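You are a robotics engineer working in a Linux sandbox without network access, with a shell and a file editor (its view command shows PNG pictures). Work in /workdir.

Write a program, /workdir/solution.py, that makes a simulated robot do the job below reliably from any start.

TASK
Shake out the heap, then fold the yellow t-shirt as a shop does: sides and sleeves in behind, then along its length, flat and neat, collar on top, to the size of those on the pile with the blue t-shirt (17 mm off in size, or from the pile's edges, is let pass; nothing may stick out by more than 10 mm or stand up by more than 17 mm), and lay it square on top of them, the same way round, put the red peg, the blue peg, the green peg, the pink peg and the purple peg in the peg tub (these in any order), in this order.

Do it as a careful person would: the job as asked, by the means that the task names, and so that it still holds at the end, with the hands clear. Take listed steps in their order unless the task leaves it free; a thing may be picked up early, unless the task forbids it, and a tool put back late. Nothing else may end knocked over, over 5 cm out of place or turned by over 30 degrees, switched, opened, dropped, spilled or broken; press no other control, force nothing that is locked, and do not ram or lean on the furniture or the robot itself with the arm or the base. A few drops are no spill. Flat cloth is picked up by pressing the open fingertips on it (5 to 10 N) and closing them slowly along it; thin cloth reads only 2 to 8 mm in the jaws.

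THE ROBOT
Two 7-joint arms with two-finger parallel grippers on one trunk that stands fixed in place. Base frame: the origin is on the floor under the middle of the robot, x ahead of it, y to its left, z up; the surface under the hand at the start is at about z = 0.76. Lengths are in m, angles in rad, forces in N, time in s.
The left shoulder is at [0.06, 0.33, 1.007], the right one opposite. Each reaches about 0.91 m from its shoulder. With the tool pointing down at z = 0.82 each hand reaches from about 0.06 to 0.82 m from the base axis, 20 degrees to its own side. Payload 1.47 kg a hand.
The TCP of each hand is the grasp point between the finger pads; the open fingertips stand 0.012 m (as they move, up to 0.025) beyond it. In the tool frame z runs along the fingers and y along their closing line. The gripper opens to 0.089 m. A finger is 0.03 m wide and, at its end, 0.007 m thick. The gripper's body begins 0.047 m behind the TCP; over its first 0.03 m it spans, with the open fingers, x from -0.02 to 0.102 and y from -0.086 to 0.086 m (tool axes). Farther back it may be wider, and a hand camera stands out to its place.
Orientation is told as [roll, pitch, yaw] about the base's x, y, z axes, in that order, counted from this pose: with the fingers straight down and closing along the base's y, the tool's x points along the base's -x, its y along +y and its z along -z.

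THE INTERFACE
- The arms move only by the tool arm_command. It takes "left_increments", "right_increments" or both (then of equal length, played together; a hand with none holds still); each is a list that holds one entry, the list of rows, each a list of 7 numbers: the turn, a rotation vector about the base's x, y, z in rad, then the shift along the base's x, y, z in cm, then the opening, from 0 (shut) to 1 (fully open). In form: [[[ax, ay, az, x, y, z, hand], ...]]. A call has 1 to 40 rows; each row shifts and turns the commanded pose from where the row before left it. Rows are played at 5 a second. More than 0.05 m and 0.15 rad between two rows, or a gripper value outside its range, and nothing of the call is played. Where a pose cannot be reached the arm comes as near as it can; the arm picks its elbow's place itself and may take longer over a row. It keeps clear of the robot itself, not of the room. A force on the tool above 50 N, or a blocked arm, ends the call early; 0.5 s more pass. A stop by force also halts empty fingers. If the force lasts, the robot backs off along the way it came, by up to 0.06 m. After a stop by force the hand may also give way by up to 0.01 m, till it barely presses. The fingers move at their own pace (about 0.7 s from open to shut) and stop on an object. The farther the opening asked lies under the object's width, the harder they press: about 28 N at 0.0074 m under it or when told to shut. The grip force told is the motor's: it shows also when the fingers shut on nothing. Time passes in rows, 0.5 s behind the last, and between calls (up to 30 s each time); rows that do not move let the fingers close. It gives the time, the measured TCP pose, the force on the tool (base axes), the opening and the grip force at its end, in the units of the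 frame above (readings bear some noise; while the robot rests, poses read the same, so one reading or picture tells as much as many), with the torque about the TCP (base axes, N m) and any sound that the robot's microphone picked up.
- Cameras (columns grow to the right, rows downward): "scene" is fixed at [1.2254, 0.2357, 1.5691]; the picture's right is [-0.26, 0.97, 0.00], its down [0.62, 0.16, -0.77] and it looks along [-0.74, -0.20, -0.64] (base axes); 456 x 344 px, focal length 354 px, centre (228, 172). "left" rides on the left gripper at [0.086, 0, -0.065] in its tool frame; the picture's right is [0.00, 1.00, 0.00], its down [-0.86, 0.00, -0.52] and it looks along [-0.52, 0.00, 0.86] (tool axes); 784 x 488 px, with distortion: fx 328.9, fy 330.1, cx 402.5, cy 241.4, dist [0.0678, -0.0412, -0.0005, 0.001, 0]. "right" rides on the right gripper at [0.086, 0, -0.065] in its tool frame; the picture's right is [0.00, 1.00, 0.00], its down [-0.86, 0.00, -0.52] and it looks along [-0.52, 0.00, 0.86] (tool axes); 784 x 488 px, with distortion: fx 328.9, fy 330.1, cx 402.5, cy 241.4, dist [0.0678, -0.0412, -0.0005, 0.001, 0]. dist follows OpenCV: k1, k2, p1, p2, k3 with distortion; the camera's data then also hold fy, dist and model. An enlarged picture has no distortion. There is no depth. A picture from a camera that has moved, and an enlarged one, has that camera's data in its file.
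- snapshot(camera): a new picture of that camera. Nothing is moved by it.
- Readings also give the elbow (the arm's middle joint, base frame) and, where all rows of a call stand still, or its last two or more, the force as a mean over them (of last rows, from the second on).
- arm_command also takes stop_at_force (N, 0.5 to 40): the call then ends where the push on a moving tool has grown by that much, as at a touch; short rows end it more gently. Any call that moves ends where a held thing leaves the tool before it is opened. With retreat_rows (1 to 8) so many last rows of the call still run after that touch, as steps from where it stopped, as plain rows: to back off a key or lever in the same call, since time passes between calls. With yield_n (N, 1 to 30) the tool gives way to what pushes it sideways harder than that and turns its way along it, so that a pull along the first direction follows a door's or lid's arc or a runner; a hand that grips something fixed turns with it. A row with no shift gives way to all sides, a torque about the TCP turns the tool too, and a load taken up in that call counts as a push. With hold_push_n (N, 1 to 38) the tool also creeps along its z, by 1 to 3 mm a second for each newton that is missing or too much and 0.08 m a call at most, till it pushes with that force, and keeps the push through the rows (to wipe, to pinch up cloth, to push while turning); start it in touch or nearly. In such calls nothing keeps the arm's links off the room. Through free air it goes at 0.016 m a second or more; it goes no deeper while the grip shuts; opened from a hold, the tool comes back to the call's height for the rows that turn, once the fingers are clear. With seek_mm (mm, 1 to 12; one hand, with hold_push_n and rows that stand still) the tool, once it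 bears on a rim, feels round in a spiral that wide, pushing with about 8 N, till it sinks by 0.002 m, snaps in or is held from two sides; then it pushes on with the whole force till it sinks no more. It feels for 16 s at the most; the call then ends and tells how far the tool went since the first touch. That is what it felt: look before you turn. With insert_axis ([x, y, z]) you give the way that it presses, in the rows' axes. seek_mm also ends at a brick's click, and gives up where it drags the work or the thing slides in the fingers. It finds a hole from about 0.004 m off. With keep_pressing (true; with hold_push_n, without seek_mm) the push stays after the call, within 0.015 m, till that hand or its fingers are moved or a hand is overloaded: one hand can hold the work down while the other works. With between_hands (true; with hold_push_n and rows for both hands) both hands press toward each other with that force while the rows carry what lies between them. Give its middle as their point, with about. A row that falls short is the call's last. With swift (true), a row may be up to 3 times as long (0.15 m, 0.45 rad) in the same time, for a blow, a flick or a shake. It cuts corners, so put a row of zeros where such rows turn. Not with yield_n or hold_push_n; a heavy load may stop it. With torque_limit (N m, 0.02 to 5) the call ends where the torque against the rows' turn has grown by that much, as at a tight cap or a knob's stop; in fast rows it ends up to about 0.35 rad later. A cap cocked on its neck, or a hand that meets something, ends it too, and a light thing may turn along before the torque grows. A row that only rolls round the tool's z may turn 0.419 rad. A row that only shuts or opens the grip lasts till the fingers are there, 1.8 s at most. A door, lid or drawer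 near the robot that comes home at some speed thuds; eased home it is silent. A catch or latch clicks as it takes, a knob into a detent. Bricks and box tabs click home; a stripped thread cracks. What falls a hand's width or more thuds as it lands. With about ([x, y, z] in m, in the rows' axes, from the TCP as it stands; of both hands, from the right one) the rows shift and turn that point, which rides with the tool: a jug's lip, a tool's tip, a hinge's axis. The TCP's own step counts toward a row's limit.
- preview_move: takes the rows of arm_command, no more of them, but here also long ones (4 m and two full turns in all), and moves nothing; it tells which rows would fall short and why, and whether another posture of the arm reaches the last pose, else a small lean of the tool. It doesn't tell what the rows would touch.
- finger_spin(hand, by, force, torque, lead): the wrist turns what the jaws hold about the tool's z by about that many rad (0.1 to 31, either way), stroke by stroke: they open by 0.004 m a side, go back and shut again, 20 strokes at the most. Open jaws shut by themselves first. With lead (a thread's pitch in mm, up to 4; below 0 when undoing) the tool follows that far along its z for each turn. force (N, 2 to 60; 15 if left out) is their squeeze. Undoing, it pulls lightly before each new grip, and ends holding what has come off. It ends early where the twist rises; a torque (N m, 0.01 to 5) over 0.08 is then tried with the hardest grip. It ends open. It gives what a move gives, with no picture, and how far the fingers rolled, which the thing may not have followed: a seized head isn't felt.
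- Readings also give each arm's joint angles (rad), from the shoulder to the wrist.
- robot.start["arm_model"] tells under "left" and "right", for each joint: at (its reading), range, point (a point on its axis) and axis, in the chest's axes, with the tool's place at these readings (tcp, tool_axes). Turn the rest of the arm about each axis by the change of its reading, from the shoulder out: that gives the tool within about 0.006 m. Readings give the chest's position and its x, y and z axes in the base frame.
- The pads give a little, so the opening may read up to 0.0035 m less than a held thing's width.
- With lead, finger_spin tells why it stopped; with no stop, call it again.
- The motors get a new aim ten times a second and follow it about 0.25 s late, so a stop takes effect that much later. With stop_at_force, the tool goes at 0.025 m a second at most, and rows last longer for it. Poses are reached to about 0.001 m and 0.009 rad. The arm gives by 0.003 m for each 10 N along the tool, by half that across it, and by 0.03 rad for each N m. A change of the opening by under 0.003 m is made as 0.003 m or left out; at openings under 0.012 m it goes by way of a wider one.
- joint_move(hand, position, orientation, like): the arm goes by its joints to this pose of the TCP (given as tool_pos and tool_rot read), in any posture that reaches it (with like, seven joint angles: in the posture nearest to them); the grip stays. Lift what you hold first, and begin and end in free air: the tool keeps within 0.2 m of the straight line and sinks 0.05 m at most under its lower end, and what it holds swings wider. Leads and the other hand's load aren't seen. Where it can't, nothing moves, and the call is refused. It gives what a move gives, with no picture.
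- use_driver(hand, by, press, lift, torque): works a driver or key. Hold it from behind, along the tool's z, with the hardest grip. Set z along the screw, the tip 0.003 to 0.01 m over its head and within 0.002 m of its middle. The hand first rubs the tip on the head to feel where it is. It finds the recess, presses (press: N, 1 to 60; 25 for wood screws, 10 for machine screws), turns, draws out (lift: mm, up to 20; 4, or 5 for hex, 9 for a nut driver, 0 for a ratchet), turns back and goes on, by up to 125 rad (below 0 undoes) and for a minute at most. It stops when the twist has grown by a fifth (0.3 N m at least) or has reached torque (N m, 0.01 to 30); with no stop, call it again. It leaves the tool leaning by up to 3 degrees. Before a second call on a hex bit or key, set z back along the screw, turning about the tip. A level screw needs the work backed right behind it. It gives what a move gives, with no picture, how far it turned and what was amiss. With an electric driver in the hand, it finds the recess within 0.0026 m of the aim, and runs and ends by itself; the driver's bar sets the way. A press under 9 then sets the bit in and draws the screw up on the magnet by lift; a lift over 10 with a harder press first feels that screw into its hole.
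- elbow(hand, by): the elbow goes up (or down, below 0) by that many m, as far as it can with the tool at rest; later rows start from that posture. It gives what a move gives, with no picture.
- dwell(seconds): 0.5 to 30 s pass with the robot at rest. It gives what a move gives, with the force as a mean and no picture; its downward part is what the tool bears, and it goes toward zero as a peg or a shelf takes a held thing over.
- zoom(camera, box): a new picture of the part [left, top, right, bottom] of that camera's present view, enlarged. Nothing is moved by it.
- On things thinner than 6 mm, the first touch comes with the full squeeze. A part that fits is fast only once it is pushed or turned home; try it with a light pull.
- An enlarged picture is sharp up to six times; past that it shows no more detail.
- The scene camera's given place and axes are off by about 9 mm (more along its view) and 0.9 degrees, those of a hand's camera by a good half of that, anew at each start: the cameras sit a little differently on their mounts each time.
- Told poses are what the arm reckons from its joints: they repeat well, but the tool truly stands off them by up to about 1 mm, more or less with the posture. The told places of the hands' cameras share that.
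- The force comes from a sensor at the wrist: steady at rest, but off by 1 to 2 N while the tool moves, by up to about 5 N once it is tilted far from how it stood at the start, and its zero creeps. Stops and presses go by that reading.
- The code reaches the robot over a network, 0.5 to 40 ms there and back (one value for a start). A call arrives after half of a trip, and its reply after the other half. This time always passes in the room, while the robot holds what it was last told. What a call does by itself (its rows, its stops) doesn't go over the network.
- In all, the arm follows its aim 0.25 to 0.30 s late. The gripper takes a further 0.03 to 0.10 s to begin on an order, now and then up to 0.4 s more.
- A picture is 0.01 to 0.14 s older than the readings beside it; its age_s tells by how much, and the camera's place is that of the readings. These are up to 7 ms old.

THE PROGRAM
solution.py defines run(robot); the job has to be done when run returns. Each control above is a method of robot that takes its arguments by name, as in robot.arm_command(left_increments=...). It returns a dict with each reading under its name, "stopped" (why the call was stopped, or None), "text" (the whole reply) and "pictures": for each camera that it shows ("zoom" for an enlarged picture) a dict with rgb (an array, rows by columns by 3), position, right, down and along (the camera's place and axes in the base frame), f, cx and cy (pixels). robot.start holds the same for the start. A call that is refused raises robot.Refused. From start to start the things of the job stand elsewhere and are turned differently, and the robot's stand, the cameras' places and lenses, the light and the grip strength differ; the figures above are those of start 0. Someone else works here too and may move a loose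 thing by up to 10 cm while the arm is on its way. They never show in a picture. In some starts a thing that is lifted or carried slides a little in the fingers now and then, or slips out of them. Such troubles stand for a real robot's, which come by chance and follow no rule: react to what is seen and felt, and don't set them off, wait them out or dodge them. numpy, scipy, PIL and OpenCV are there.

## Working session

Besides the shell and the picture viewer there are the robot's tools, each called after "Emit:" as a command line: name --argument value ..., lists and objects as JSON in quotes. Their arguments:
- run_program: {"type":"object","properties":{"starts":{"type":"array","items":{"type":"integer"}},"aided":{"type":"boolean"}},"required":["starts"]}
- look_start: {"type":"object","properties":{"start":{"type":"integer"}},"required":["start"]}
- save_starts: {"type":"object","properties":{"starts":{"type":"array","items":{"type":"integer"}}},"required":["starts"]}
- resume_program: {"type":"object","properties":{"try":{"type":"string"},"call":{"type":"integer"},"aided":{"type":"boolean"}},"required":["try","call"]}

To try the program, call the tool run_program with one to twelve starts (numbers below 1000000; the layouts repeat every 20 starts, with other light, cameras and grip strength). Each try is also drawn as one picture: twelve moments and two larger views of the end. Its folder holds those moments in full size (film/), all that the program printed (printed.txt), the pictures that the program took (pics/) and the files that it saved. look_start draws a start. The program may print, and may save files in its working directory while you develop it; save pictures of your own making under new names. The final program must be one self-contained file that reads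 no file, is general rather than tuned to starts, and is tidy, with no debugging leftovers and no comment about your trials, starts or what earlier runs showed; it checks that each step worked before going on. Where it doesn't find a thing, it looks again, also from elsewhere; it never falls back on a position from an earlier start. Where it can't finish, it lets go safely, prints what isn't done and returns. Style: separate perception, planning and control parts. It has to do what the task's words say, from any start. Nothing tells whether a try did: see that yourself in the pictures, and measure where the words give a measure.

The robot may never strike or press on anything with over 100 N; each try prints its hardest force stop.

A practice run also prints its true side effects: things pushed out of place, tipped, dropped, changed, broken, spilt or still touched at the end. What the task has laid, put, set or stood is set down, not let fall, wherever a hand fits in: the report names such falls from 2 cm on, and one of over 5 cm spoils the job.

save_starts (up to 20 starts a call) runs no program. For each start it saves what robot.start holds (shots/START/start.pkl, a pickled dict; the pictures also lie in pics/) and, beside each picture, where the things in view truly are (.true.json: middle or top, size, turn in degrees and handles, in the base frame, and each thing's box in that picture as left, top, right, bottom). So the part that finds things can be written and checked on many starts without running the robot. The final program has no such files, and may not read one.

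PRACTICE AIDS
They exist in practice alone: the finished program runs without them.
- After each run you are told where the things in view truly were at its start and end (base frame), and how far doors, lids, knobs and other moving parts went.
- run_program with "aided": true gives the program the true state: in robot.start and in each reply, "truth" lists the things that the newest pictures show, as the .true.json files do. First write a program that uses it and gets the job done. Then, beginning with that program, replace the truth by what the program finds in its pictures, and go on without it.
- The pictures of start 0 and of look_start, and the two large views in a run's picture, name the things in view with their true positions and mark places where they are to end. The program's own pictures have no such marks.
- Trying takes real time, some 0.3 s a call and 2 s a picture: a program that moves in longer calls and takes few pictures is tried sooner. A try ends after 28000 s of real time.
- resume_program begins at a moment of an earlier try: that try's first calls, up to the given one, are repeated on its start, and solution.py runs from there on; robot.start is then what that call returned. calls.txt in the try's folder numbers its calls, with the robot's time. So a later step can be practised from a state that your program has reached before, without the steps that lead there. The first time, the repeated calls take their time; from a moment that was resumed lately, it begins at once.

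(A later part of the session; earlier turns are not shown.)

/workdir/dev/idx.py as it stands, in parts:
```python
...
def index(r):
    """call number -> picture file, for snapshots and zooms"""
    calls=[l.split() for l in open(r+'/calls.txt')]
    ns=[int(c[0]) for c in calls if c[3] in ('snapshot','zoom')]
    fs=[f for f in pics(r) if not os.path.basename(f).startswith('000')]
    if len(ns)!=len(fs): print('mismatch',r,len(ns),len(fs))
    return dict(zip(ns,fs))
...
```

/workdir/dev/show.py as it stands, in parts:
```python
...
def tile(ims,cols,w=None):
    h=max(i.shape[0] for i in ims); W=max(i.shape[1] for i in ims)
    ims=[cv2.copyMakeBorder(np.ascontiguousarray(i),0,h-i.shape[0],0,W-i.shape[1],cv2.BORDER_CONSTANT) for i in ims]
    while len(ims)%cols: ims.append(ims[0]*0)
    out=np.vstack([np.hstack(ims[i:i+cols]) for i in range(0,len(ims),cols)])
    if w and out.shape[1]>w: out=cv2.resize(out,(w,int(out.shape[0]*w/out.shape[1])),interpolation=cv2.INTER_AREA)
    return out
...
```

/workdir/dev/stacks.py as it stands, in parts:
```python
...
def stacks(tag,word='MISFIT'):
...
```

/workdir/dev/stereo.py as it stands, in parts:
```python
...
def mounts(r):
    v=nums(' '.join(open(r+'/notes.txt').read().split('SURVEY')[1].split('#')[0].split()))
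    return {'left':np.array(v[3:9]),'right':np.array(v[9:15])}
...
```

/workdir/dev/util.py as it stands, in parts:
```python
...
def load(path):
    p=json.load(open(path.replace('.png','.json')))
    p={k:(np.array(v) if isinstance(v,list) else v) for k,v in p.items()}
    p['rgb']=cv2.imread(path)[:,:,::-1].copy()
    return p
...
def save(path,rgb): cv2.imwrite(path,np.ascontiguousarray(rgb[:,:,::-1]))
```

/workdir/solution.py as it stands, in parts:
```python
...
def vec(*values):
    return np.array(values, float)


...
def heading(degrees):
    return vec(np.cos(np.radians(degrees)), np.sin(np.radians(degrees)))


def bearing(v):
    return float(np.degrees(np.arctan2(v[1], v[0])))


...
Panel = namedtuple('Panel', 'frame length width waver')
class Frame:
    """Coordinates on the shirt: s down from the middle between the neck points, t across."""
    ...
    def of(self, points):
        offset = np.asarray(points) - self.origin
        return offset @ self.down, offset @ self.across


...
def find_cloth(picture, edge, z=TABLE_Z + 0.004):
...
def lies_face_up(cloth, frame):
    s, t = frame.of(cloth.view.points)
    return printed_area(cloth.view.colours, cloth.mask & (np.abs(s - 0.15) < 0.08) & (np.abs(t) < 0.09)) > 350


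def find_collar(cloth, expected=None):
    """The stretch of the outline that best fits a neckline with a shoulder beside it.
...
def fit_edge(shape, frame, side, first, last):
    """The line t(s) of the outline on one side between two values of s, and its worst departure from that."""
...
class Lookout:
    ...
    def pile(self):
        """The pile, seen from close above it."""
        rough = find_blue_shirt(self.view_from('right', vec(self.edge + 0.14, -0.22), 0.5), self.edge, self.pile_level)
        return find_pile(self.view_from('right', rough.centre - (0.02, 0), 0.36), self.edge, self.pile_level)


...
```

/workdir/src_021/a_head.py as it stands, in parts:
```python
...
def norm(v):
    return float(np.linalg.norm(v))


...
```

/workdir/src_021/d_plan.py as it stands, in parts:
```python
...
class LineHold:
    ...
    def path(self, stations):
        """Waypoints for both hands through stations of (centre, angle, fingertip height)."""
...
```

```bash
cd /workdir; sed -n 122,146p runs/021_start151/notes.txt | cut -c1-230; echo; sed -n 160,182p runs/021_start155/notes.txt | cut -c1-230; grep -n "low end" runs/021_start15[14]/notes.txt | cut -c1-200; python3 - <<'E'
import pickle
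d=pickle.load(open('/workdir/shots/0/start.pkl','rb'))
for h in ('left','right'):
    m=d['arm_model'][h]; print(h,{k:v for k,v in m.items() if k!='joints'} if isinstance(m,dict) else m)
    for j in m.get('joints',[]): print(j)
E
```

```text
#100 [214s r1851] STATE 0 area 0.0737 neck 0.0017 0.0531 up False [] hem True frame False exp None
#101 [220s r1863]    . arm l [467 192 791] g39.9 F[-0.1, -0.1, 0.4] q[ 0.3  0.2 -0.   2.4  0.   0.6  2.6] r [612  18 791] g40.3 F[0.3, 0.4, 0.1] q[ 0.9  0.9 -0.5  1.3  0.4  1.  -1.9]
#102 [230s r1993]    . arm l [469 192 786] g3.3 F[-0.4, 0.0, 7.0] q[ 0.3  0.2 -0.   2.4  0.   0.5  2.6] r [614  19 788] g5.6 F[-0.4, 0.9, 7.2] q[ 0.9  0.9 -0.5  1.3  0.4  1.  -1.9]
#102 [230s r1993] TAKE hem [0.4693 0.1918] [0.6139 0.0194] span 0.2251 gaps 0.0033 0.0056
#103 [234s r2053]    . arm l [ 482  347 1301] g3.3 F[-0.4, -0.4, -0.4] q[ 0.2  0.1 -0.2  1.   0.1  2.   1. ] r [ 367  140 1296] g5.3 F[-0.1, 0.1, -0.7] q[ 1.7  0.2 -0.7  1.  -0.1  1.5 -0.1]
#104 [237s r2077]    . arm l [ 481  347 1301] g3.3 F[-0.4, -0.1, 0.4] q[ 0.2  0.  -0.2  1.   0.1  2.   1. ] r [ 367  140 1296] g5.3 F[0.0, 0.5, -1.0] q[ 1.7  0.2 -0.8  1.  -0.1  1.5 -0.1]
#105 [239s r2093]    . arm l [ 397  391 1219] g3.3 F[-0.3, -0.2, 0.0] q[ 0.2 -0.3 -0.3  1.6 -0.1  1.8  1. ] r [ 293  188 1219] g5.0 F[0.2, 0.3, -0.6] q[ 1.5  0.4 -0.6  1.   0.4  1.7 -0.1]
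#106 [244s r2166]    . arm l [774 191 794] g3.3 F[-0.3, 0.0, 0.5] q[ 0.2  1.1 -0.1  1.   0.1  1.   1.2] r [672 -10 795] g5.3 F[-0.2, 0.3, 3.2] q[ 0.8  1.1 -0.6  1.   0.5  1.2 -0.8]
#107 [246s r2237]    . arm l [779 189 852] g30.4 F[0.2, -0.4, 0.4] q[ 0.2  1.  -0.1  0.8  0.1  1.2  1.2] r [682 -16 853] g30.0 F[0.0, 0.3, -0.4] q[ 0.7  1.  -0.6  0.9  0.5  1.3 -0.8]
#108 [251s r2244]    . arm l [ 496  190 1213] g88.8 F[0.2, -0.2, 0.3] q[ 0.4 -0.3  0.   1.8 -0.1  1.3  0.4] r [ 402 -220 1160] g88.8 F[0.1, 0.3, 0.0] q[ 1.1 -0.9 -0.4  2.3 -0.7  1.3  0.9]
#109 [251s r2247]    T left {'centre': [0.564, 0.169, 0.768], 'corners': [[0.385, 0.053, 0.767], [0.669, -0.04, 0.768], [0.804, 0.19, 0.772], [0.492, 0.356, 0.768]], 'top_z': 0.791, 'own_corners': [[0.674, -0.011, 0.776], [0.794, 
#109 [251s r2247]    hem 0.0056 0.1421
#109 [251s r2247] STATE 0 area 0.1096 neck 0.0041 0.0522 up False [] hem True frame False exp None
#110 [257s r2259]    . arm l [417 202 792] g40.3 F[-0.2, -0.2, 0.2] q[ 0.5  0.  -0.1  2.6 -0.   0.5 -0.4] r [662 -24 792] g40.3 F[0.6, 0.5, 3.0] q[ 3.1 -1.2 -2.   1.1 -1.1  1.3 -1.5]
#111 [266s r2354]    . arm l [419 201 789] g6.3 F[0.0, 0.0, 6.9] q[ 0.5  0.1 -0.1  2.6 -0.   0.5 -0.4] r [663 -24 793] g6.3 F[0.5, -0.4, 7.4] q[ 3.1 -1.2 -2.   1.1 -1.1  1.3 -1.5]
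#111 [266s r2354] TAKE side [0.4189 0.2014] [ 0.6631 -0.0239] span 0.3323 gaps 0.0063 0.0063
#112 [269s r2400]    . arm l [ 460  366 1231] g5.0 F[-0.2, -0.8, -1.1] q[ 0.4 -0.1 -0.4  1.4 -0.1  1.9 -1.6] r [ 471   11 1213] g6.3 F[0.1, 0.9, -0.3] q[ 3.1 -0.6 -1.6  1.  -0.8  2.  -0.6]
#112 [269s r2400]    ! right hand out of reach, approached as far as the arm can: row 14 (row 14: joint 1 at its end (1 is at the shoulder); short by 0.023 m and 0.052 rad)
#113 [270s r2410]    . elb l [ 460  366 1230] g5.0 F[-0.3, -0.8, -0.5] q[ 0.4 -0.1 -0.4  1.4 -0.1  1.9 -1.6] r [ 471   11 1212] g6.3 F[0.0, 0.9, -0.6] q[ 3.1 -0.6 -1.6  1.  -0.8  2.  -0.6]
#113 [270s r2410]    ! right hand out of reach, approached as far as the arm can: row 1
#114 [271s r2418]    . arm l [ 462  365 1236] g5.0 F[-0.4, -1.0, -0.3] q[ 0.4 -0.1 -0.4  1.4 -0.   1.9 -1.6] r [ 469   11 1215] g6.3 F[0.1, 0.9, -0.3] q[ 3.1 -0.6 -1.6  1.  -0.8  1.9 -0.5]
#114 [271s r2418]    ! right hand out of reach, approached as far as the arm can: row 1 (row 1: joint 1 at its end (1 is at the shoulder); short by 0.023 m and 0.052 rad)
#115 [272s r2427]    . elb l [ 462  365 1235] g5.0 F[-0.1, -0.4, -0.7] q[ 0.4 -0.1 -0.4  1.4 -0.   1.9 -1.6] r [ 469   11 1215] g6.3 F[0.1, 0.9, -0.4] q[ 3.1 -0.6 -1.7  1.  -0.7  1.9 -0.6]
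#115 [272s r2427]    ! right hand out of reach, approached as far as the arm can: row 1
#115 [272s r2427] TROUBLE the right hand fell short of its goal

#122 [298s r2725]    . arm l [509 184 835] g6.8 F[0.1, -1.1, 0.0] q[ 0.8  0.2 -0.5  2.3  0.3  0.6  2.3] r [589  83 834] g6.8 F[0.1, -0.1, -0.4] q[ 0.2  1.   0.6  1.2 -0.4  1.2  1.7]
#123 [299s r2739]    . arm l [508 186 835] g6.8 F[0.7, -1.2, 0.1] q[ 0.8  0.2 -0.5  2.3  0.3  0.6  2.3] r [590  82 835] g6.8 F[-0.2, 0.2, -0.2] q[ 0.2  1.   0.6  1.2 -0.4  1.2  1.7]
#124 [301s r2759]    . arm l [506 188 835] g6.8 F[0.9, -2.0, -0.2] q[ 0.8  0.1 -0.5  2.3  0.3  0.6  2.3] r [591  80 835] g6.8 F[-0.8, 1.0, -0.1] q[ 0.2  1.   0.6  1.2 -0.4  1.2  1.7]
#124 [301s r2759]    tauten 0.0905 [0.1331 0.0916 0.3017 0.7377 1.6136]
#125 [307s r2822]    . arm l [ 578 -136 1094] g6.5 F[0.1, -2.2, -0.9] q[ 0.9  0.6 -0.3  0.9  0.1  1.3  2.3] r [ 583 -273 1094] g6.5 F[0.4, 0.6, -0.4] q[-0.5 -0.1  0.5  1.8  0.2  1.1  1.5]
#125 [307s r2822] PEEK hang 0.0065 0.0065
#127 [307s r2826]    T left {'centre': [0.592, -0.206, 0.977], 'corners': [[0.549, -0.128, 0.904], [0.548, -0.287, 0.898], [0.647, -0.292, 0.877], [0.641, -0.117, 0.876]], 'top_z': 1.09, 'own_corners': [[0.585, -0.151, 0.893], [0.
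#128 [307s r2828]    T right {'centre': [0.592, -0.206, 0.977], 'corners': [[0.549, -0.129, 0.904], [0.548, -0.287, 0.898], [0.648, -0.292, 0.877], [0.641, -0.117, 0.876]], 'top_z': 1.09, 'own_corners': [[0.585, -0.151, 0.893], [0
#129 [311s r2886]    . arm l [ 336 -145  844] g6.5 F[0.7, -2.9, -0.4] q[ 1.8  0.4 -0.7  2.2 -0.4  0.4  3. ] r [ 359 -281  852] g6.5 F[-0.2, 1.2, -0.1] q[-0.1 -0.7  0.4  3.1  0.9  0.3  1. ]
#129 [311s r2886]    ! right hand out of reach, approached as far as the arm can: row 17 (row 17: the arm would meet the robot's body; short by 0.021 m and 0.0 rad)
#130 [312s r2898]    . elb l [ 335 -146  843] g6.5 F[0.5, -2.8, -0.2] q[ 1.8  0.3 -0.7  2.2 -0.4  0.4  3.1] r [ 359 -281  853] g6.5 F[-0.2, 1.2, 0.0] q[-0.1 -0.7  0.4  3.1  0.9  0.3  1. ]
#130 [312s r2898]    ! right hand out of reach, approached as far as the arm can: row 1
#131 [312s r2908]    . arm l [ 335 -146  843] g6.5 F[0.6, -2.8, -0.5] q[ 1.8  0.3 -0.7  2.2 -0.4  0.4  3.1] r [ 359 -281  853] g6.5 F[-0.1, 1.1, 0.0] q[-0.1 -0.7  0.4  3.1  0.9  0.3  1. ]
#131 [312s r2908]    ! right hand out of reach, approached as far as the arm can: row 1 (row 1: the arm would meet the robot's body; short by 0.021 m and 0.0 rad)
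#132 [313s r2918]    . elb l [ 335 -146  843] g6.5 F[0.5, -2.9, -0.4] q[ 1.8  0.3 -0.7  2.2 -0.4  0.4  3.1] r [ 359 -281  853] g6.5 F[-0.1, 1.3, 0.0] q[-0.1 -0.7  0.4  3.1  0.9  0.3  1. ]
#132 [313s r2918]    ! right hand out of reach, approached as far as the arm can: row 1
#132 [313s r2918] TROUBLE the right hand fell short of its goal
#133 [317s r2977]    . arm l [ 388   87 1035] g6.5 F[-0.4, -1.0, -1.2] q[ 1.8 -0.7 -0.8  2.3 -0.7  1.3  2. ] r [ 401 -112 1036] g0.0 F[0.3, -0.3, -0.1] q[-0.1 -0.5  0.6  2.3  0.3  1.1  0.7]
#133 [317s r2977]    STOP stopped in row 15 (right hand): the held thing left the tool; the commanded pose is now the measured one
#133 [317s r2977] TROUBLE in let_go stopped in row 15 (right hand): the held thing left the tool; the commanded pose is now the measured one
#134 [318s r2991]    . arm l [ 388   87 1035] g50.3 F[-0.2, -1.1, -0.4] q[ 1.8 -0.7 -0.8  2.3 -0.7  1.3  2. ] r [ 401 -112 1036] g50.3 F[0.3, -0.4, 0.0] q[-0.1 -0.5  0.6  2.3  0.3  1.1  0.7]
#135 [320s r3000]    . arm l [ 496  187 1213] g88.7 F[-0.3, -1.3, -0.9] q[ 1.9 -0.7 -0.9  1.7 -0.9  1.7  0.9] r [ 402 -219 1160] g88.7 F[0.4, -0.5, 0.1] q[-0.  -0.8  0.3  2.3  0.1  1.1  0.2]
#136 [322s r3002]    . elb l [ 496  187 1212] g88.7 F[-0.1, -1.3, -0.8] q[ 1.  -0.3 -0.5  1.7 -0.4  1.4  0.5] r [ 402 -219 1160] g88.7 F[0.2, -0.4, -0.1] q[-0.  -0.8  0.3  2.3  0.1  1.1  0.2]
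runs/021_start151/notes.txt:42:#35 [55s r430] low end [0.497  0.2488 1.0114] from holder [ 0.0327  0.0031 -0.416 ] miss 0.0003 gap 0.0059
runs/021_start151/notes.txt:65:#54 [104s r1037] low end [0.4741 0.2783 1.0272] from holder [ 0.0098  0.0328 -0.4011] miss -0.0005 gap 0.005
runs/021_start151/notes.txt:88:#73 [146s r1310] low end [0.5019 0.2123 0.9939] from holder [ 0.0383 -0.0335 -0.4341] miss 0.0022 gap 0.004
runs/021_start151/notes.txt:111:#92 [196s r1697] low end [0.4858 0.2706 0.9544] from holder [ 0.0216  0.025  -0.4731] miss -0.0006 gap 0.004
runs/021_start151/notes.txt:184:#139 [317s r2815] low end [0.5105 0.1939 1.03  ] from holder [ 0.0464 -0.0511 -0.3981] miss -0.0023 gap 0.0076
runs/021_start151/notes.txt:222:#169 [404s r3536] low end [0.5207 0.3195 0.8856] from holder [ 0.0581  0.0739 -0.5423] miss 0.0001 gap 0.0043
runs/021_start151/notes.txt:230:#176 [414s r3592] low end [0.9382 1.0372 0.4196] from holder [ 0.4755  0.7915 -1.0083] miss -0.0064 gap 0.0043
runs/021_start151/notes.txt:235:#180 [419s r3625] low end [0.54   0.3756 0.8549] from holder [ 0.0773  0.1299 -0.573 ] miss -0.0069 gap 0.0043
runs/021_start151/notes.txt:236:#180 [419s r3625] TROUBLE the right hand missed the low end
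runs/021_start151/notes.txt:256:#197 [458s r3874] low end [0.4371 0.2155 0.964 ] from holder [-0.0272 -0.0297 -0.465 ] miss 0.0009 gap 0.005
runs/021_start154/notes.txt:42:#35 [56s r433] low end [0.3903 0.2387 1.014 ] from holder [ 0.0289 -0.0048 -0.4135] miss -0.0012 gap 0.0064
runs/021_start154/notes.txt:65:#54 [100s r1004] low end [0.3628 0.2112 1.0407] from holder [ 0.0017 -0.0318 -0.3878] miss 0.0019 gap 0.0048
runs/021_start154/notes.txt:88:#73 [148s r1373] low end [0.3794 0.2339 1.173 ] from holder [ 0.0183 -0.0087 -0.2545] miss 0.0032 gap 0.0045
runs/021_start154/notes.txt:111:#92 [198s r1846] low end [0.3692 0.207  0.9427] from holder [ 0.0074 -0.0369 -0.4855] miss 0.0006 gap 0.0035
runs/021_start154/notes.txt:134:#111 [249s r2343] low end [0.3524 0.2204 1.1647] from holder [-0.0091 -0.0238 -0.2646] miss 0.0016 gap 0.0045
runs/021_start154/notes.txt:186:#152 [375s r3451] low end [0.3555 0.4607 0.9277] from holder [-0.0057  0.2175 -0.5006] miss 0.017 gap 0.0048
runs/021_start154/notes.txt:191:#156 [379s r3485] low end [0.3196 0.3391 0.9932] from holder [-0.0417  0.0959 -0.4351] miss 0.0032 gap 0.0048
runs/021_start154/notes.txt:199:#163 [389s r3558] low end [0.4054 0.4792 0.9279] from holder [ 0.0442  0.236  -0.5004] miss 0.0137 gap 0.0048
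runs/021_start154/notes.txt:200:#163 [389s r3558] TROUBLE the right hand missed the low end
runs/021_start154/notes.txt:220:#180 [427s r3836] low end [0.3871 0.197  1.1157] from holder [ 0.0254 -0.0473 -0.3129] miss -0.0003 gap 0.0077
runs/021_start154/notes.txt:247:#202 [478s r4152] low end [0.4299 0.3132 0.9713] from holder [ 0.0691  0.0694 -0.4568] miss -0.0084 gap 0.0035
runs/021_start154/notes.txt:270:#221 [522s r4419] low end [0.343  0.175  0.9899] from holder [-0.0178 -0.0687 -0.4382] miss 0.0016 gap 0.0032
left {'at': [0.6915, -0.2693, -0.25115, 2.08445, -0.06824, 1.31929, -2.67576], 'range': [[-3.05433, 3.05433], [-2.02458, 2.05949], [-3.05433, 3.05433], [-0.05236, 3.15905], [-3.05433, 3.05433], [-1.65806, 3.10669], [-3.05433, 3.05433]], 'point': [[0.06, 0.33, 0.0], [0.06, 0.33, 0.0], [-0.0001, 0.3797, 0.2824], [0.046, 0.3585, 0.296], [0.3619, 0.2055, 0.2855], [0.3619, 0.2055, 0.2855], [0.4298, 0.1713, 0.1885]], 'axis': [[0.0, 0.0, -1.0], [0.6377, 0.7703, 0.0], [0.205, -0.1697, -0.964], [0.4332, 0.8989, -0.0661], [-0.8651, 0.4353, 0.2491], [0.4494, 0.8933, -0.0001], [0.0003, -0.0001, 1.0]], 'slides': [False, False, False, False, False, False, False], 'tcp': [0.4297, 0.1714, 0.0387], 'tool_axes': [[-1.0, 0.0003, 0.0003], [0.0003, 1.0, 0.0001], [-0.0003, 0.0001, -1.0]]}
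right {'at': [1.47044, -0.44611, -0.86499, 2.04029, -0.34296, 1.41092, -2.43107], 'range': [[-3.05433, 3.05433], [-2.02458, 2.05949], [-3.05433, 3.05433], [-0.05236, 3.15905], [-3.05433, 3.05433], [-1.65806, 3.10669], [-3.05433, 3.05433]], 'point': [[0.06, -0.33, 0.0], [0.06, -0.33, 0.0], [0.0473, -0.4558, 0.2643], [0.0902, -0.4292, 0.279], [0.3717, -0.22, 0.2969], [0.3717, -0.22, 0.2969], [0.4294, -0.1705, 0.1999]], 'axis': [[0.0, 0.0, 1.0], [-0.995, 0.1002, 0.0], [-0.0432, -0.4292, 0.9022], [-0.5767, 0.7481, 0.3283], [0.7471, 0.6455, -0.1586], [-0.6543, 0.7563, -0.0039], [0.003, -0.0025, -1.0]], 'slides': [False, False, False, False, False, False, False], 'tcp': [0.4299, -0.1709, 0.0501], 'tool_axes': [[-1.0, -0.0028, -0.003], [-0.0028, 1.0, -0.0026], [0.003, -0.0025, -1.0]]}
```

```bash
cd /workdir; rm -f /tmp/a.png; cat > /tmp/v.py <<'E'
import sys; sys.path.insert(0,'/workdir')
from dev.stereo import *
ims=[]
for r,a,b in (('runs/021_start151',160,181),('runs/021_start154',145,164)):
    ix=index('/workdir/'+r); M=mounts(r)
    for n in sorted(ix):
        if a<=n<=b and 'right' in ix[n]:
            p=load(ix[n]); ims.append(lab(np.ascontiguousarray(p['rgb']),f'{r[-3:]}#{n}'))
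print(len(ims)); save('/tmp/a.png',tile(ims,5,1950))
E
python3 /tmp/v.py; sed -n 214,235p runs/021_start151/notes.txt | cut -c1-200
```

```text
14
#162 [392s r3442] HANG [0.668  0.3267 0.7616]
#163 [394s r3470]    . arm l [ 440  250 1115] g4.3 F[-0.4, -0.1, -0.2] q[ 0.7 -0.6 -0.3  2.2 -0.3  1.2  0.2] r [ 541 -244 1154] g88.8 F[-1.1, 0.1, -0.9] q[-0.2 -0.4  0.3  2.7 -0.3 -0.6  0.4]
#164 [398s r3500]    . arm l [ 441  250 1440] g4.3 F[-0.4, 0.0, -0.2] q[ 0.6 -0.7 -0.2  1.8 -0.4  1.   0.2] r [ 326   73 1119] g88.8 F[-1.5, 0.1, -1.5] q[ 0.4 -0.4  0.5  2.8 -0.4 -0.7  0.4]
#165 [398s r3502]    T right {'centre': [0.443, 0.247, 1.163], 'corners': [[0.373, 0.197, 1.002], [0.52, 0.199, 0.992], [0.518, 0.269, 1.249], [0.421, 0.299, 1.042]], 'top_z': 1.457, 'own_corners': [[
#166 [401s r3517]    . arm l [ 441  250 1440] g4.3 F[0.2, 0.2, -0.4] q[ 0.6 -0.7 -0.2  1.8 -0.4  1.   0.2] r [437  36 986] g88.8 F[-1.5, 0.3, -1.4] q[ 0.1  0.5  0.2  2.3 -1.3 -1.2  0.4]
#167 [401s r3519]    T right {'centre': [0.445, 0.246, 1.163], 'corners': [[0.382, 0.193, 1.001], [0.523, 0.2, 0.992], [0.519, 0.27, 1.249], [0.423, 0.298, 1.042]], 'top_z': 1.457, 'own_corners': [[0.
#168 [404s r3534]    . arm l [ 441  250 1440] g4.3 F[0.2, -0.4, -0.3] q[ 0.6 -0.7 -0.2  1.8 -0.4  1.   0.2] r [342  73 986] g88.8 F[-1.4, 0.1, -1.2] q[ 0.6  0.2  0.4  2.8  0.  -1.3 -0.1]
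#169 [404s r3536]    T right {'centre': [0.445, 0.247, 1.163], 'corners': [[0.377, 0.201, 1.0], [0.518, 0.192, 0.992], [0.521, 0.265, 1.25], [0.429, 0.3, 1.042]], 'top_z': 1.457, 'own_corners': [[0.49
#169 [404s r3536] low end [0.5207 0.3195 0.8856] from holder [ 0.0581  0.0739 -0.5423] miss 0.0001 gap 0.0043
#170 [407s r3552]    . arm l [ 441  250 1440] g4.3 F[-0.2, 0.1, -0.3] q[ 0.6 -0.7 -0.2  1.8 -0.4  1.   0.2] r [520 319 908] g88.8 F[-1.1, -0.1, -1.6] q[ 0.8  1.2  0.3  1.4 -0.1 -0.9 -0.3]
#171 [408s r3560]    . arm l [ 441  250 1440] g4.3 F[-0.3, 0.1, -0.4] q[ 0.6 -0.7 -0.2  1.8 -0.4  1.   0.2] r [520 319 908] g0.0 F[-1.5, 0.3, -1.3] q[ 0.8  1.2  0.3  1.4 -0.1 -0.9 -0.3]
#172 [409s r3566]    . arm l [ 441  250 1440] g4.3 F[-0.1, -0.1, -0.5] q[ 0.6 -0.7 -0.2  1.8 -0.4  1.   0.2] r [470 246 908] g88.8 F[-1.1, 0.1, -1.2] q[ 0.7  1.   0.3  1.9 -0.1 -1.2 -0.3]
#173 [412s r3577]    . arm l [ 441  250 1440] g4.3 F[0.2, 0.0, -0.4] q[ 0.6 -0.7 -0.2  1.8 -0.4  1.   0.2] r [390  48 986] g88.8 F[-1.3, 0.7, -1.3] q[ 0.2  0.3  0.2  2.6 -0.8 -1.2  0.1]
#174 [412s r3579]    T right {'centre': [0.445, 0.248, 1.163], 'corners': [[0.373, 0.207, 1.0], [0.51, 0.193, 0.991], [0.522, 0.262, 1.25], [0.432, 0.302, 1.042]], 'top_z': 1.457, 'own_corners': [[0.4
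#175 [414s r3591]    . arm l [ 441  250 1440] g4.3 F[0.3, 0.2, -0.4] q[ 0.6 -0.7 -0.2  1.8 -0.4  1.   0.2] r [342  73 987] g88.8 F[-1.3, 0.1, -1.4] q[ 0.5  0.2  0.4  2.8  0.  -1.3 -0.1]
#176 [414s r3592]    T right {'centre': [0.445, 0.246, 1.163], 'corners': [[0.376, 0.196, 1.001], [0.514, 0.197, 0.991], [0.52, 0.267, 1.249], [0.426, 0.298, 1.042]], 'top_z': 1.457, 'own_corners': [[
#176 [414s r3592] low end [0.9382 1.0372 0.4196] from holder [ 0.4755  0.7915 -1.0083] miss -0.0064 gap 0.0043
#177 [416s r3608]    . arm l [ 441  250 1440] g4.3 F[0.0, -0.7, -0.3] q[ 0.6 -0.7 -0.2  1.8 -0.4  1.   0.2] r [438  36 987] g88.8 F[-1.3, 0.4, -1.5] q[ 0.1  0.5  0.2  2.3 -1.3 -1.2  0.4]
#178 [416s r3609]    T right {'centre': [0.445, 0.247, 1.163], 'corners': [[0.373, 0.201, 1.001], [0.511, 0.193, 0.991], [0.521, 0.264, 1.25], [0.429, 0.299, 1.042]], 'top_z': 1.457, 'own_corners': [[
#179 [419s r3623]    . arm l [ 441  250 1440] g4.3 F[0.3, 0.0, -0.4] q[ 0.6 -0.7 -0.2  1.8 -0.4  1.   0.2] r [341  73 987] g88.8 F[-1.2, 0.4, -1.4] q[ 0.5  0.2  0.5  2.8  0.  -1.2 -0.1]
#180 [419s r3625]    T right {'centre': [0.445, 0.247, 1.163], 'corners': [[0.374, 0.201, 1.001], [0.511, 0.193, 0.991], [0.521, 0.265, 1.25], [0.429, 0.299, 1.042]], 'top_z': 1.457, 'own_corners': [[
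#180 [419s r3625] low end [0.54   0.3756 0.8549] from holder [ 0.0773  0.1299 -0.573 ] miss -0.0069 gap 0.0043
```

View /tmp/a.png

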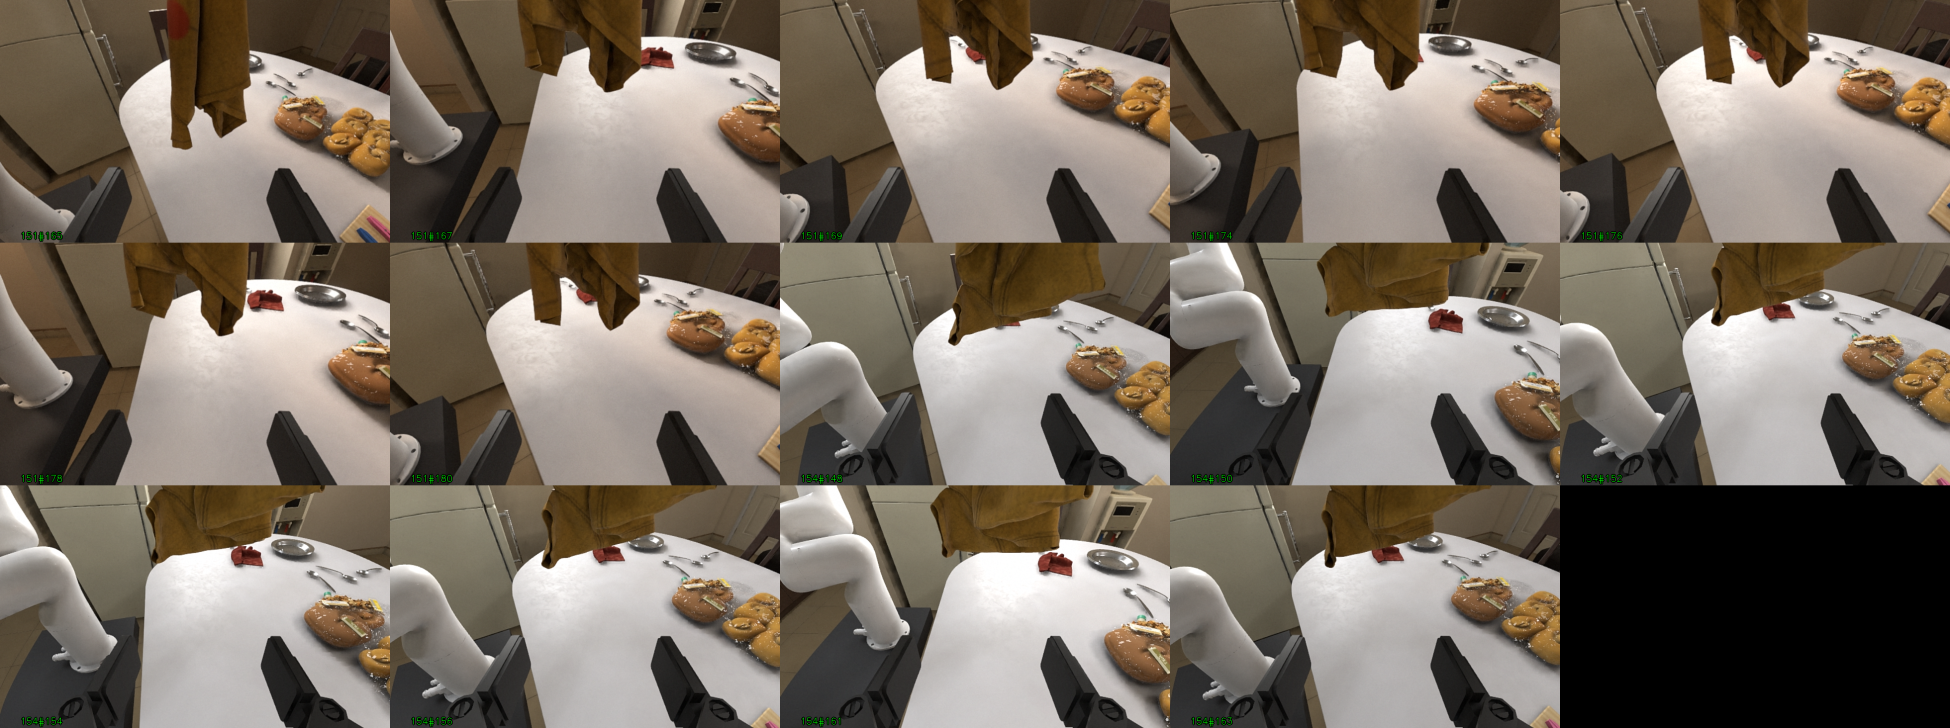

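```bash
cd /workdir; cat > /tmp/acc.py <<'E'
import sys; sys.path.insert(0,'/workdir')
from dev.stacks import *
from solution import *
np.set_printoptions(precision=1,suppress=True,linewidth=200)
def faults(picture, edge, pile, top):
    low, high = (find_cloth(picture, edge, top + rise) for rise in (0.002, 0.018))
    s, t = pile.frame.of(high.outline)
    ends = vec(-pile.frame.of(low.outline)[0].min(), s.max() - pile.length)
    sides = vec(t.max(), -t.min()) - pile.width / 2
    edges = [fit_edge(high, pile.frame, sign, 0.06, pile.length - 0.03) for sign in (1, -1)]
    typical = vec(*(abs(np.polyval(line, pile.length/2+0.015)) for line,_ in edges)) - pile.width / 2
    col=find_collar(low,pile.frame)
    fold=np.median(s[(s>pile.length/2)&(abs(t)<0.06)])-pile.length
    return ends*1e3,round(fold*1e3,1),sides*1e3,typical*1e3,vec(*(e[1] for e in edges))*1e3,vec(*(np.degrees(e[0][0]) for e in edges)),round(col.neck_error*1e3,1),vec(*pile.frame.of(col.frame.origin))*1e3,round(bearing(-col.frame.down)-bearing(-pile.frame.down),1),lies_face_up(low,col.frame)
for tag in sys.argv[1:]:
  for s in stacks(tag):
    f=Frame(s['centre']+heading(s['angle'])*s['length']/2,-heading(s['angle'])); pile=Panel(f,s['length'],s['width'],0)
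    y=s['truth'].get('yellow t-shirt',{})
    try: print(s['r'][-3:],s['n'],*faults(s['ps'][-1],0.3,pile,s['top']),y.get('top_z'))
    except Trouble as e: print(s['r'],e)
E
python3 /tmp/acc.py 021; python3 /tmp/acc.py 018 2>&1 | tail; rm -f /tmp/a.png; python3 dev/stacks.py 021 | cut -c1-420 | head -9
```

```text
148 114 [9.8 9.3] 8.1 [0.3 7.6] [-5.   0.3] [2.6 6.2] [-5.3  7.2] 1.3 [-9.6  1.6] 0.1 True 0.836
149 131 [8.1 6.9] 2.4 [9.7 9.9] [4.3 2.3] [6.3 2.7] [-5.   7.4] 0.9 [-5.4  5.6] 1.4 True 0.837
149 239 [9.2 7.8] 4.2 [ 9.7 15.2] [2.2 7.1] [5.2 3.6] [-6.1  6.6] 2.3 [-9.8  3.6] -0.3 True 0.839
150 97 [15.   8.2] 6.5 [ 0.  -5.1] [ -5.5 -12.5] [1.3 2.6] [-5.6  3.9] 1.1 [-13.4   3.9] 1.5 True 0.834
150 249 [15.9  5.9] 4.4 [16.  11.2] [ 0.6 -1.8] [1.4 2.1] [-11.5  11.4] 0.9 [-12.9   1. ] 1.8 True 0.836
152 149 [13.7 11.4] 8.0 [11.6 -3.1] [  2.6 -14.2] [4.5 2.9] [-11.5   6.3] 1.5 [-11.    9.6] -2.8 True 0.841
153 99 [12.8  2.7] 1.8 [-3.4  6.8] [-7.6 -0.8] [2.7 1.9] [-5.   7.7] 1.3 [ -7.8 -19.4] 5.8 True 0.836
155 214 [9.8 9. ] 6.4 [ 4.1 12.9] [-4.   0.2] [1.6 2.6] [-7.4  9.7] 1.1 [ -9.1 -11. ] 0.4 True 0.834
156 242 [ 6.3 12.3] 7.9 [ 1.9 11.7] [-4.5  3.4] [1.6 6.4] [-5.3  8.3] 1.3 [-6.3 -3.1] -0.2 True 0.837
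157 102 [15.1 12.5] 7.2 [14.7  5.8] [ 4.6 -0.2] [4.5 6.9] [-7.4  1.4] 1.4 [-13.9  12.7] -3.0 True 0.839
158 141 [15.4  5.6] 4.2 [-0.3 15.1] [-7.7  4.2] [1.1 2.3] [-5.7  8.5] 1.9 [-14.3 -10.5] 3.2 True 0.834
158 251 [16.2  5.3] 2.7 [6.  3.5] [-2.9 -1.6] [1.4 3. ] [-7.7  5.7] 1.5 [-15.1  -5.9] 1.1 True 0.836
140 171 [0.7 4.6] 1.9 [18.2 -3.2] [ 1.6 -6.4] [3.3 2. ] [-12.    3.1] 1.1 [ 4.7 10.3] -4.3 True 0.845
146 154 [1.1 0. ] -1.2 [22.3  3.7] [7.5 1.6] [5.6 3.5] [-13.3   2.4] 1.4 [-0.8 -2.9] -0.6 True 0.842
148 114 'inset': 0.027, 'pitch': 0, 'shoulder': 0.018, 'hem': 0.018, 'back': 0.13, 'over': 0.012} top 0.8004 [0.0038, 0.0103, 0.0011, 0.0086]
     {'centre': [0.438, -0.224, 0.814], 'corners': [[0.33, -0.146, 0.814], [0.342, -0.318, 0.816], [0.554, -0.32, 0.812], [0.542, -0.122, 0.81]], 'top_z': 0.836, 'own_corners': [[0.496, -0.164, 0.81], [0.504, -0.263, 0.806], [0.501, -0.189, 0.806], [0.501, -0.246, 0.823]], 'lies_open': 0.31, 'neck': [0.564, -0.223, 0.802]}
     {'centre': [0.448, -0.224, 0.791], 'size': [0.189, 0.229, 0.021], 'yaw': -87.0, 'tilt': 0, 'foot_top_z': [0.781, 0.802]}
149 131 'inset': 0.027, 'pitch': 0, 'shoulder': 0.018, 'hem': 0.018, 'back': 0.13, 'over': 0.012} top 0.8026 [0.0019, 0.0078, 0.0107, 0.0109]
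     {'centre': [0.432, -0.22, 0.816], 'corners': [[0.328, -0.305, 0.814], [0.534, -0.321, 0.818], [0.542, -0.129, 0.8], [0.338, -0.121, 0.82]], 'top_z': 0.837, 'own_corners': [[0.521, -0.147, 0.803], [0.488, -0.284, 0.807], [0.504, -0.218, 0.813], [0.477, -0.226, 0.818]], 'lies_open': 0.3, 'neck': [0.55, -0.229, 0.803]}
     {'centre': [0.446, -0.218, 0.791], 'size': [0.189, 0.229, 0.021], 'yaw': -94.0, 'tilt': 0, 'foot_top_z': [0.781, 0.802]}
149 239 'inset': 0.027, 'pitch': 25, 'shoulder': 0.01, 'hem': 0.018, 'back': 0.13, 'over': 0.0} top 0.8026 [0.0033, 0.0094, 0.0113, 0.0164]
     {'centre': [0.433, -0.217, 0.815], 'corners': [[0.324, -0.302, 0.812], [0.545, -0.319, 0.81], [0.536, -0.108, 0.8], [0.346, -0.117, 0.825]], 'top_z': 0.839, 'own_corners': [[0.495, -0.159, 0.806], [0.475, -0.301, 0.82], [0.503, -0.201, 0.812], [0.512, -0.204, 0.804]], 'lies_open': 0.32, 'neck': [0.555, -0.232, 0.803]}
     {'centre': [0.446, -0.218, 0.791], 'size': [0.189, 0.229, 0.021], 'yaw': -94.0, 'tilt': 0, 'foot_top_z': [0.781, 0.802]}
```

View /tmp/a.png

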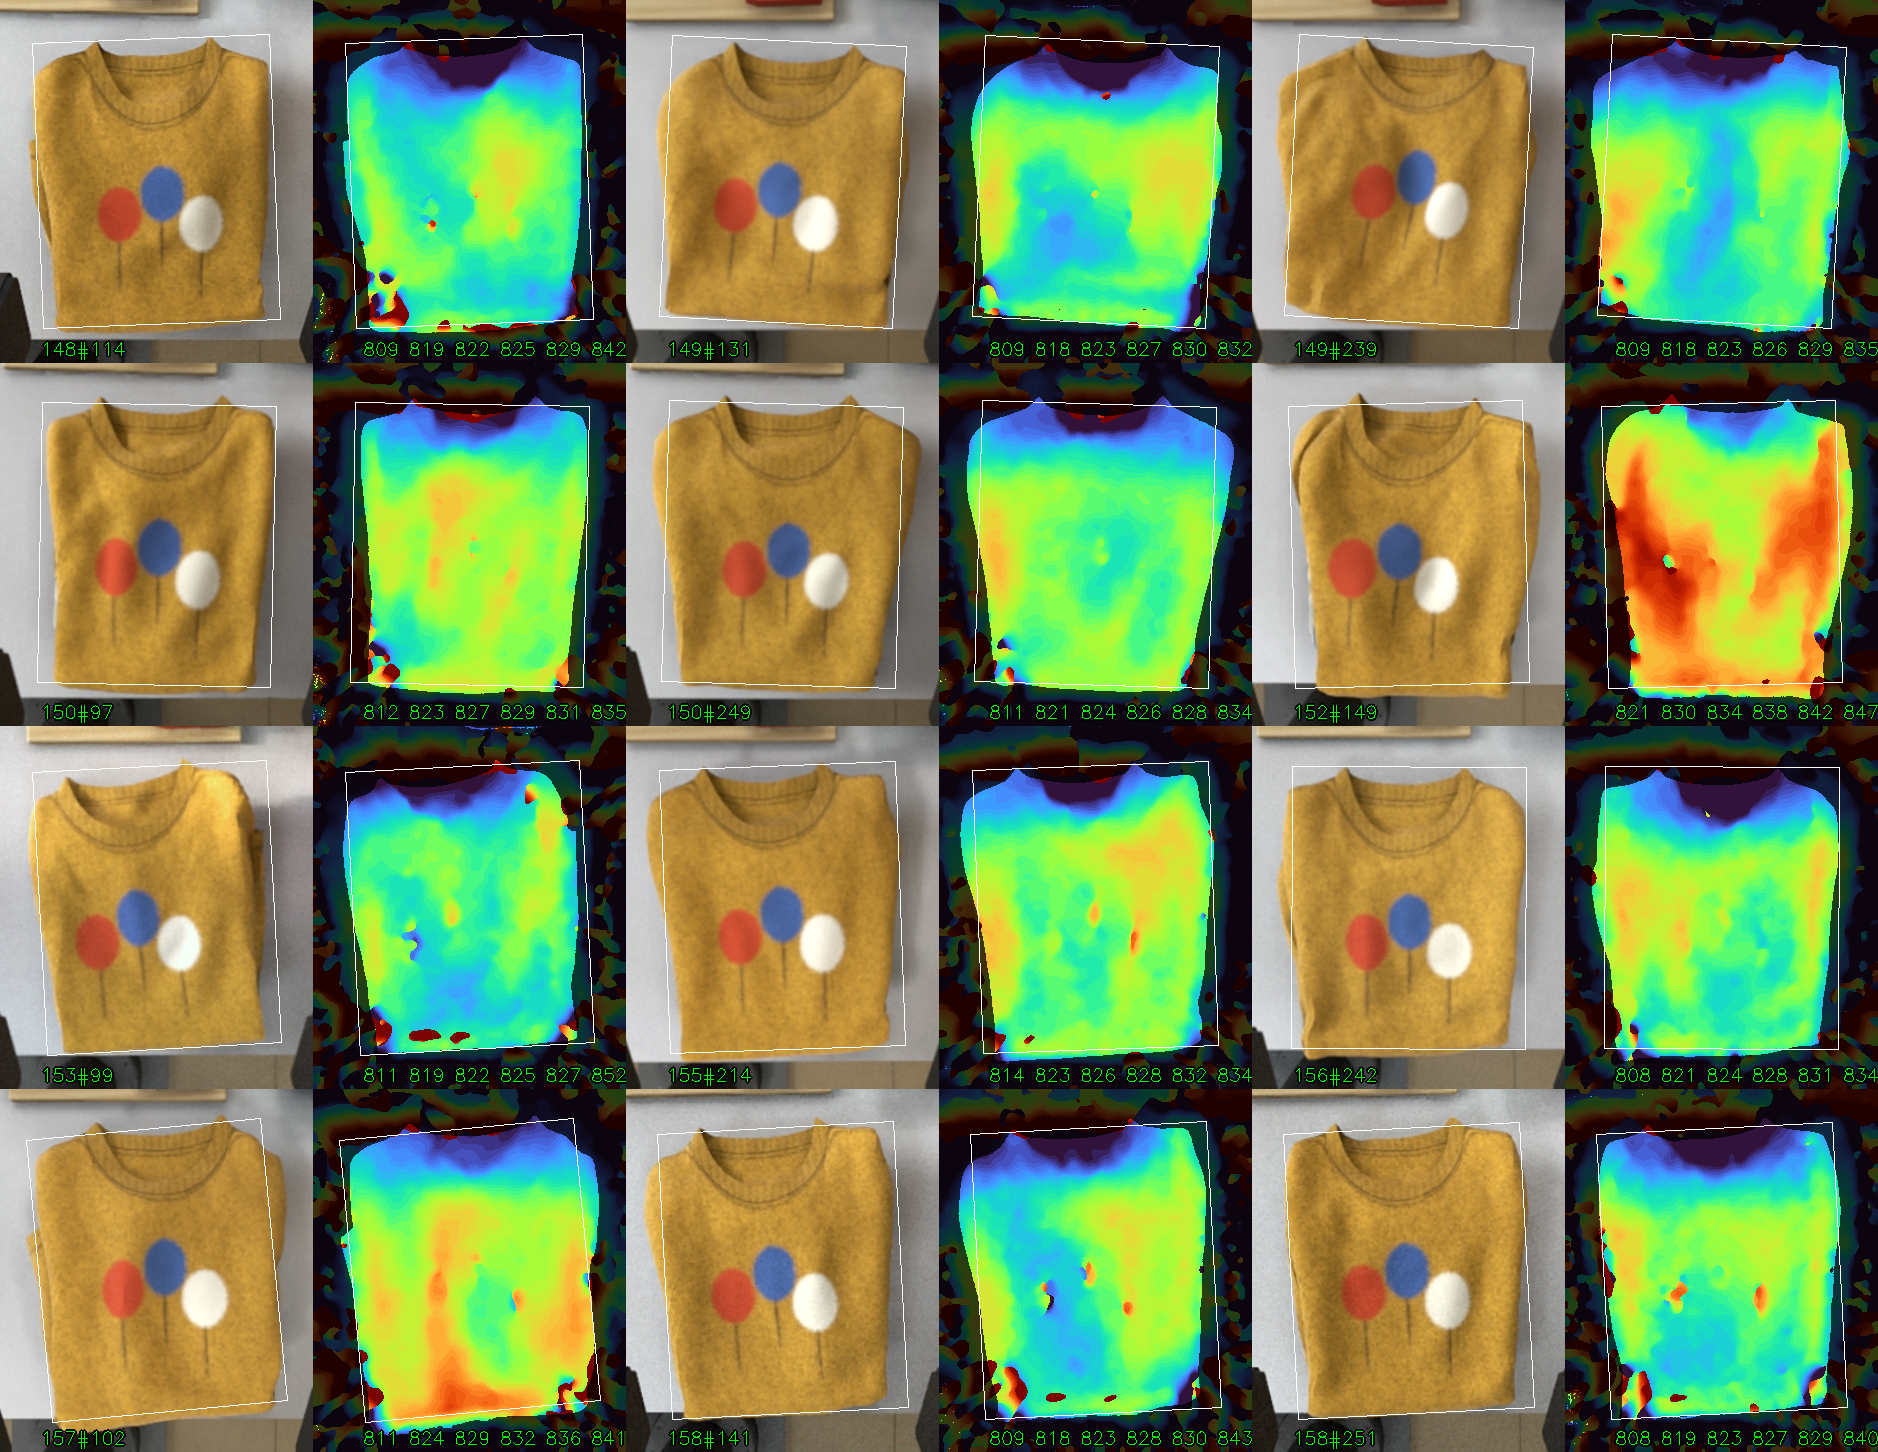

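```bash
cd /workdir; cat > /tmp/mv.py <<'E'
import glob,json,numpy as np
for f in sorted(glob.glob('/workdir/runs/*/truth.jsonl')):
    last={}
    for l in open(f):
        d=json.loads(l)
        for t in d['truth']:
            if t['name'].startswith('yellow') or 'centre' not in t: continue
            c=np.array(t['centre'])
            if t['name'] in last and np.linalg.norm(c-last[t['name']][0])>0.006: print(f.split('/')[-2],last[t['name']][1],d['n'],t['name'],last[t['name']][0],c)
            last[t['name']]=(c,d['n'])
print(list(last))
E
python3 /tmp/mv.py | cut -c1-200 | tail -60; ls runs/021_start150; cat runs/021_start150/printed.txt | head
```

```text
021_start151 7 7 lid [ 0.65  -0.505  0.997] [ 0.68  -0.635  0.985]
021_start151 7 10 lid [ 0.68  -0.635  0.985] [ 0.65  -0.505  0.997]
021_start151 10 10 lid [ 0.65  -0.505  0.997] [ 0.68  -0.635  0.985]
021_start151 10 11 lid [ 0.68  -0.635  0.985] [ 0.65  -0.505  0.997]
021_start151 11 11 lid [ 0.65  -0.505  0.997] [ 0.68  -0.635  0.985]
021_start151 11 13 lid [ 0.68  -0.635  0.985] [ 0.65  -0.505  0.997]
021_start151 109 128 red peg [ 0.638 -0.21   0.774] [ 0.645 -0.197  0.774]
021_start151 109 128 blue peg [ 0.664 -0.102  0.774] [ 0.675 -0.09   0.774]
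021_start151 109 128 green peg [ 0.688 -0.21   0.774] [ 0.695 -0.199  0.774]
021_start151 109 128 pink peg [ 0.714 -0.103  0.774] [ 0.725 -0.092  0.774]
021_start151 109 128 purple peg [ 0.738 -0.211  0.774] [ 0.745 -0.201  0.774]
021_start151 90 137 little wooden board [ 0.689 -0.156  0.764] [ 0.697 -0.145  0.764]
021_start152 1 1 lid [ 0.65  -0.505  0.997] [ 0.68  -0.635  0.985]
021_start152 1 2 lid [ 0.68  -0.635  0.985] [ 0.65  -0.505  0.997]
021_start152 2 2 lid [ 0.65  -0.505  0.997] [ 0.68  -0.635  0.985]
021_start152 2 5 lid [ 0.68  -0.635  0.985] [ 0.65  -0.505  0.997]
021_start152 136 136 lid [ 0.65  -0.505  0.997] [ 0.68  -0.635  0.985]
021_start152 136 137 lid [ 0.68  -0.635  0.985] [ 0.65  -0.505  0.997]
021_start152 137 137 lid [ 0.65  -0.505  0.997] [ 0.68  -0.635  0.985]
021_start152 137 140 lid [ 0.68  -0.635  0.985] [ 0.65  -0.505  0.997]
021_start153 5 5 lid [ 0.65  -0.505  0.997] [ 0.68  -0.635  0.985]
021_start153 5 7 lid [ 0.68  -0.635  0.985] [ 0.65  -0.505  0.997]
021_start153 139 146 red peg [ 0.628 -0.219  0.774] [ 0.637 -0.201  0.774]
021_start153 139 146 blue peg [ 0.653 -0.111  0.774] [ 0.665 -0.094  0.774]
021_start153 139 146 green peg [ 0.678 -0.219  0.774] [ 0.687 -0.202  0.774]
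021_start153 139 146 pink peg [ 0.703 -0.111  0.774] [ 0.715 -0.095  0.774]
021_start153 139 146 purple peg [ 0.728 -0.219  0.774] [ 0.737 -0.204  0.774]
021_start153 129 148 little wooden board [ 0.678 -0.165  0.764] [ 0.688 -0.149  0.764]
021_start153 178 185 red peg [ 0.637 -0.201  0.774] [ 0.648 -0.183  0.774]
021_start153 178 185 blue peg [ 0.665 -0.094  0.774] [ 0.678 -0.076  0.774]
021_start153 178 185 green peg [ 0.687 -0.202  0.774] [ 0.698 -0.185  0.774]
021_start153 178 185 pink peg [ 0.715 -0.095  0.774] [ 0.728 -0.078  0.774]
021_start153 178 185 purple peg [ 0.737 -0.204  0.774] [ 0.748 -0.187  0.774]
021_start153 167 187 little wooden board [ 0.688 -0.149  0.764] [ 0.7   -0.132  0.764]
021_start153 197 206 red peg [ 0.648 -0.183  0.774] [ 0.654 -0.187  0.774]
021_start153 197 206 blue peg [ 0.678 -0.076  0.774] [ 0.688 -0.082  0.774]
021_start153 197 206 green peg [ 0.698 -0.185  0.774] [ 0.704 -0.193  0.774]
021_start153 197 206 pink peg [ 0.728 -0.078  0.774] [ 0.738 -0.086  0.774]
021_start153 197 206 purple peg [ 0.748 -0.187  0.774] [ 0.753 -0.197  0.774]
021_start154 5 5 lid [ 0.55  -0.505  0.997] [ 0.58  -0.635  0.985]
021_start154 5 6 lid [ 0.58  -0.635  0.985] [ 0.55  -0.505  0.997]
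021_start155 5 5 lid [ 0.65  -0.505  0.997] [ 0.68  -0.635  0.985]
021_start155 5 7 lid [ 0.68  -0.635  0.985] [ 0.65  -0.505  0.997]
021_start155 127 127 lid [ 0.65  -0.505  0.997] [ 0.68  -0.635  0.985]
021_start155 127 128 lid [ 0.68  -0.635  0.985] [ 0.65  -0.505  0.997]
021_start155 128 128 lid [ 0.65  -0.505  0.997] [ 0.68  -0.635  0.985]
021_start155 128 137 lid [ 0.68  -0.635  0.985] [ 0.65  -0.505  0.997]
021_start156 1 1 lid [ 0.65  -0.505  0.997] [ 0.68  -0.635  0.985]
021_start156 1 2 lid [ 0.68  -0.635  0.985] [ 0.65  -0.505  0.997]
021_start156 2 2 lid [ 0.65  -0.505  0.997] [ 0.68  -0.635  0.985]
021_start156 2 5 lid [ 0.68  -0.635  0.985] [ 0.65  -0.505  0.997]
021_start156 229 229 lid [ 0.65  -0.505  0.997] [ 0.68  -0.635  0.985]
021_start156 229 230 lid [ 0.68  -0.635  0.985] [ 0.65  -0.505  0.997]
021_start156 230 230 lid [ 0.65  -0.505  0.997] [ 0.68  -0.635  0.985]
021_start156 230 233 lid [ 0.68  -0.635  0.985] [ 0.65  -0.505  0.997]
021_start157 5 5 lid [ 0.65  -0.505  0.997] [ 0.68  -0.635  0.985]
021_start157 5 7 lid [ 0.68  -0.635  0.985] [ 0.65  -0.505  0.997]
021_start158 5 5 lid [ 0.65  -0.505  0.997] [ 0.68  -0.635  0.985]
021_start158 5 7 lid [ 0.68  -0.635  0.985] [ 0.65  -0.505  0.997]
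['red peg', 'blue peg', 'green peg', 'pink peg', 'purple peg', 'folded blue t-shirt', 'folded white t-shirt', 'lid', 'orange flask', 'peg tub', 'little wooden board']
calls.txt
film
film.png
notes.txt
pics
printed.txt
solution.py
truth.jsonl
```

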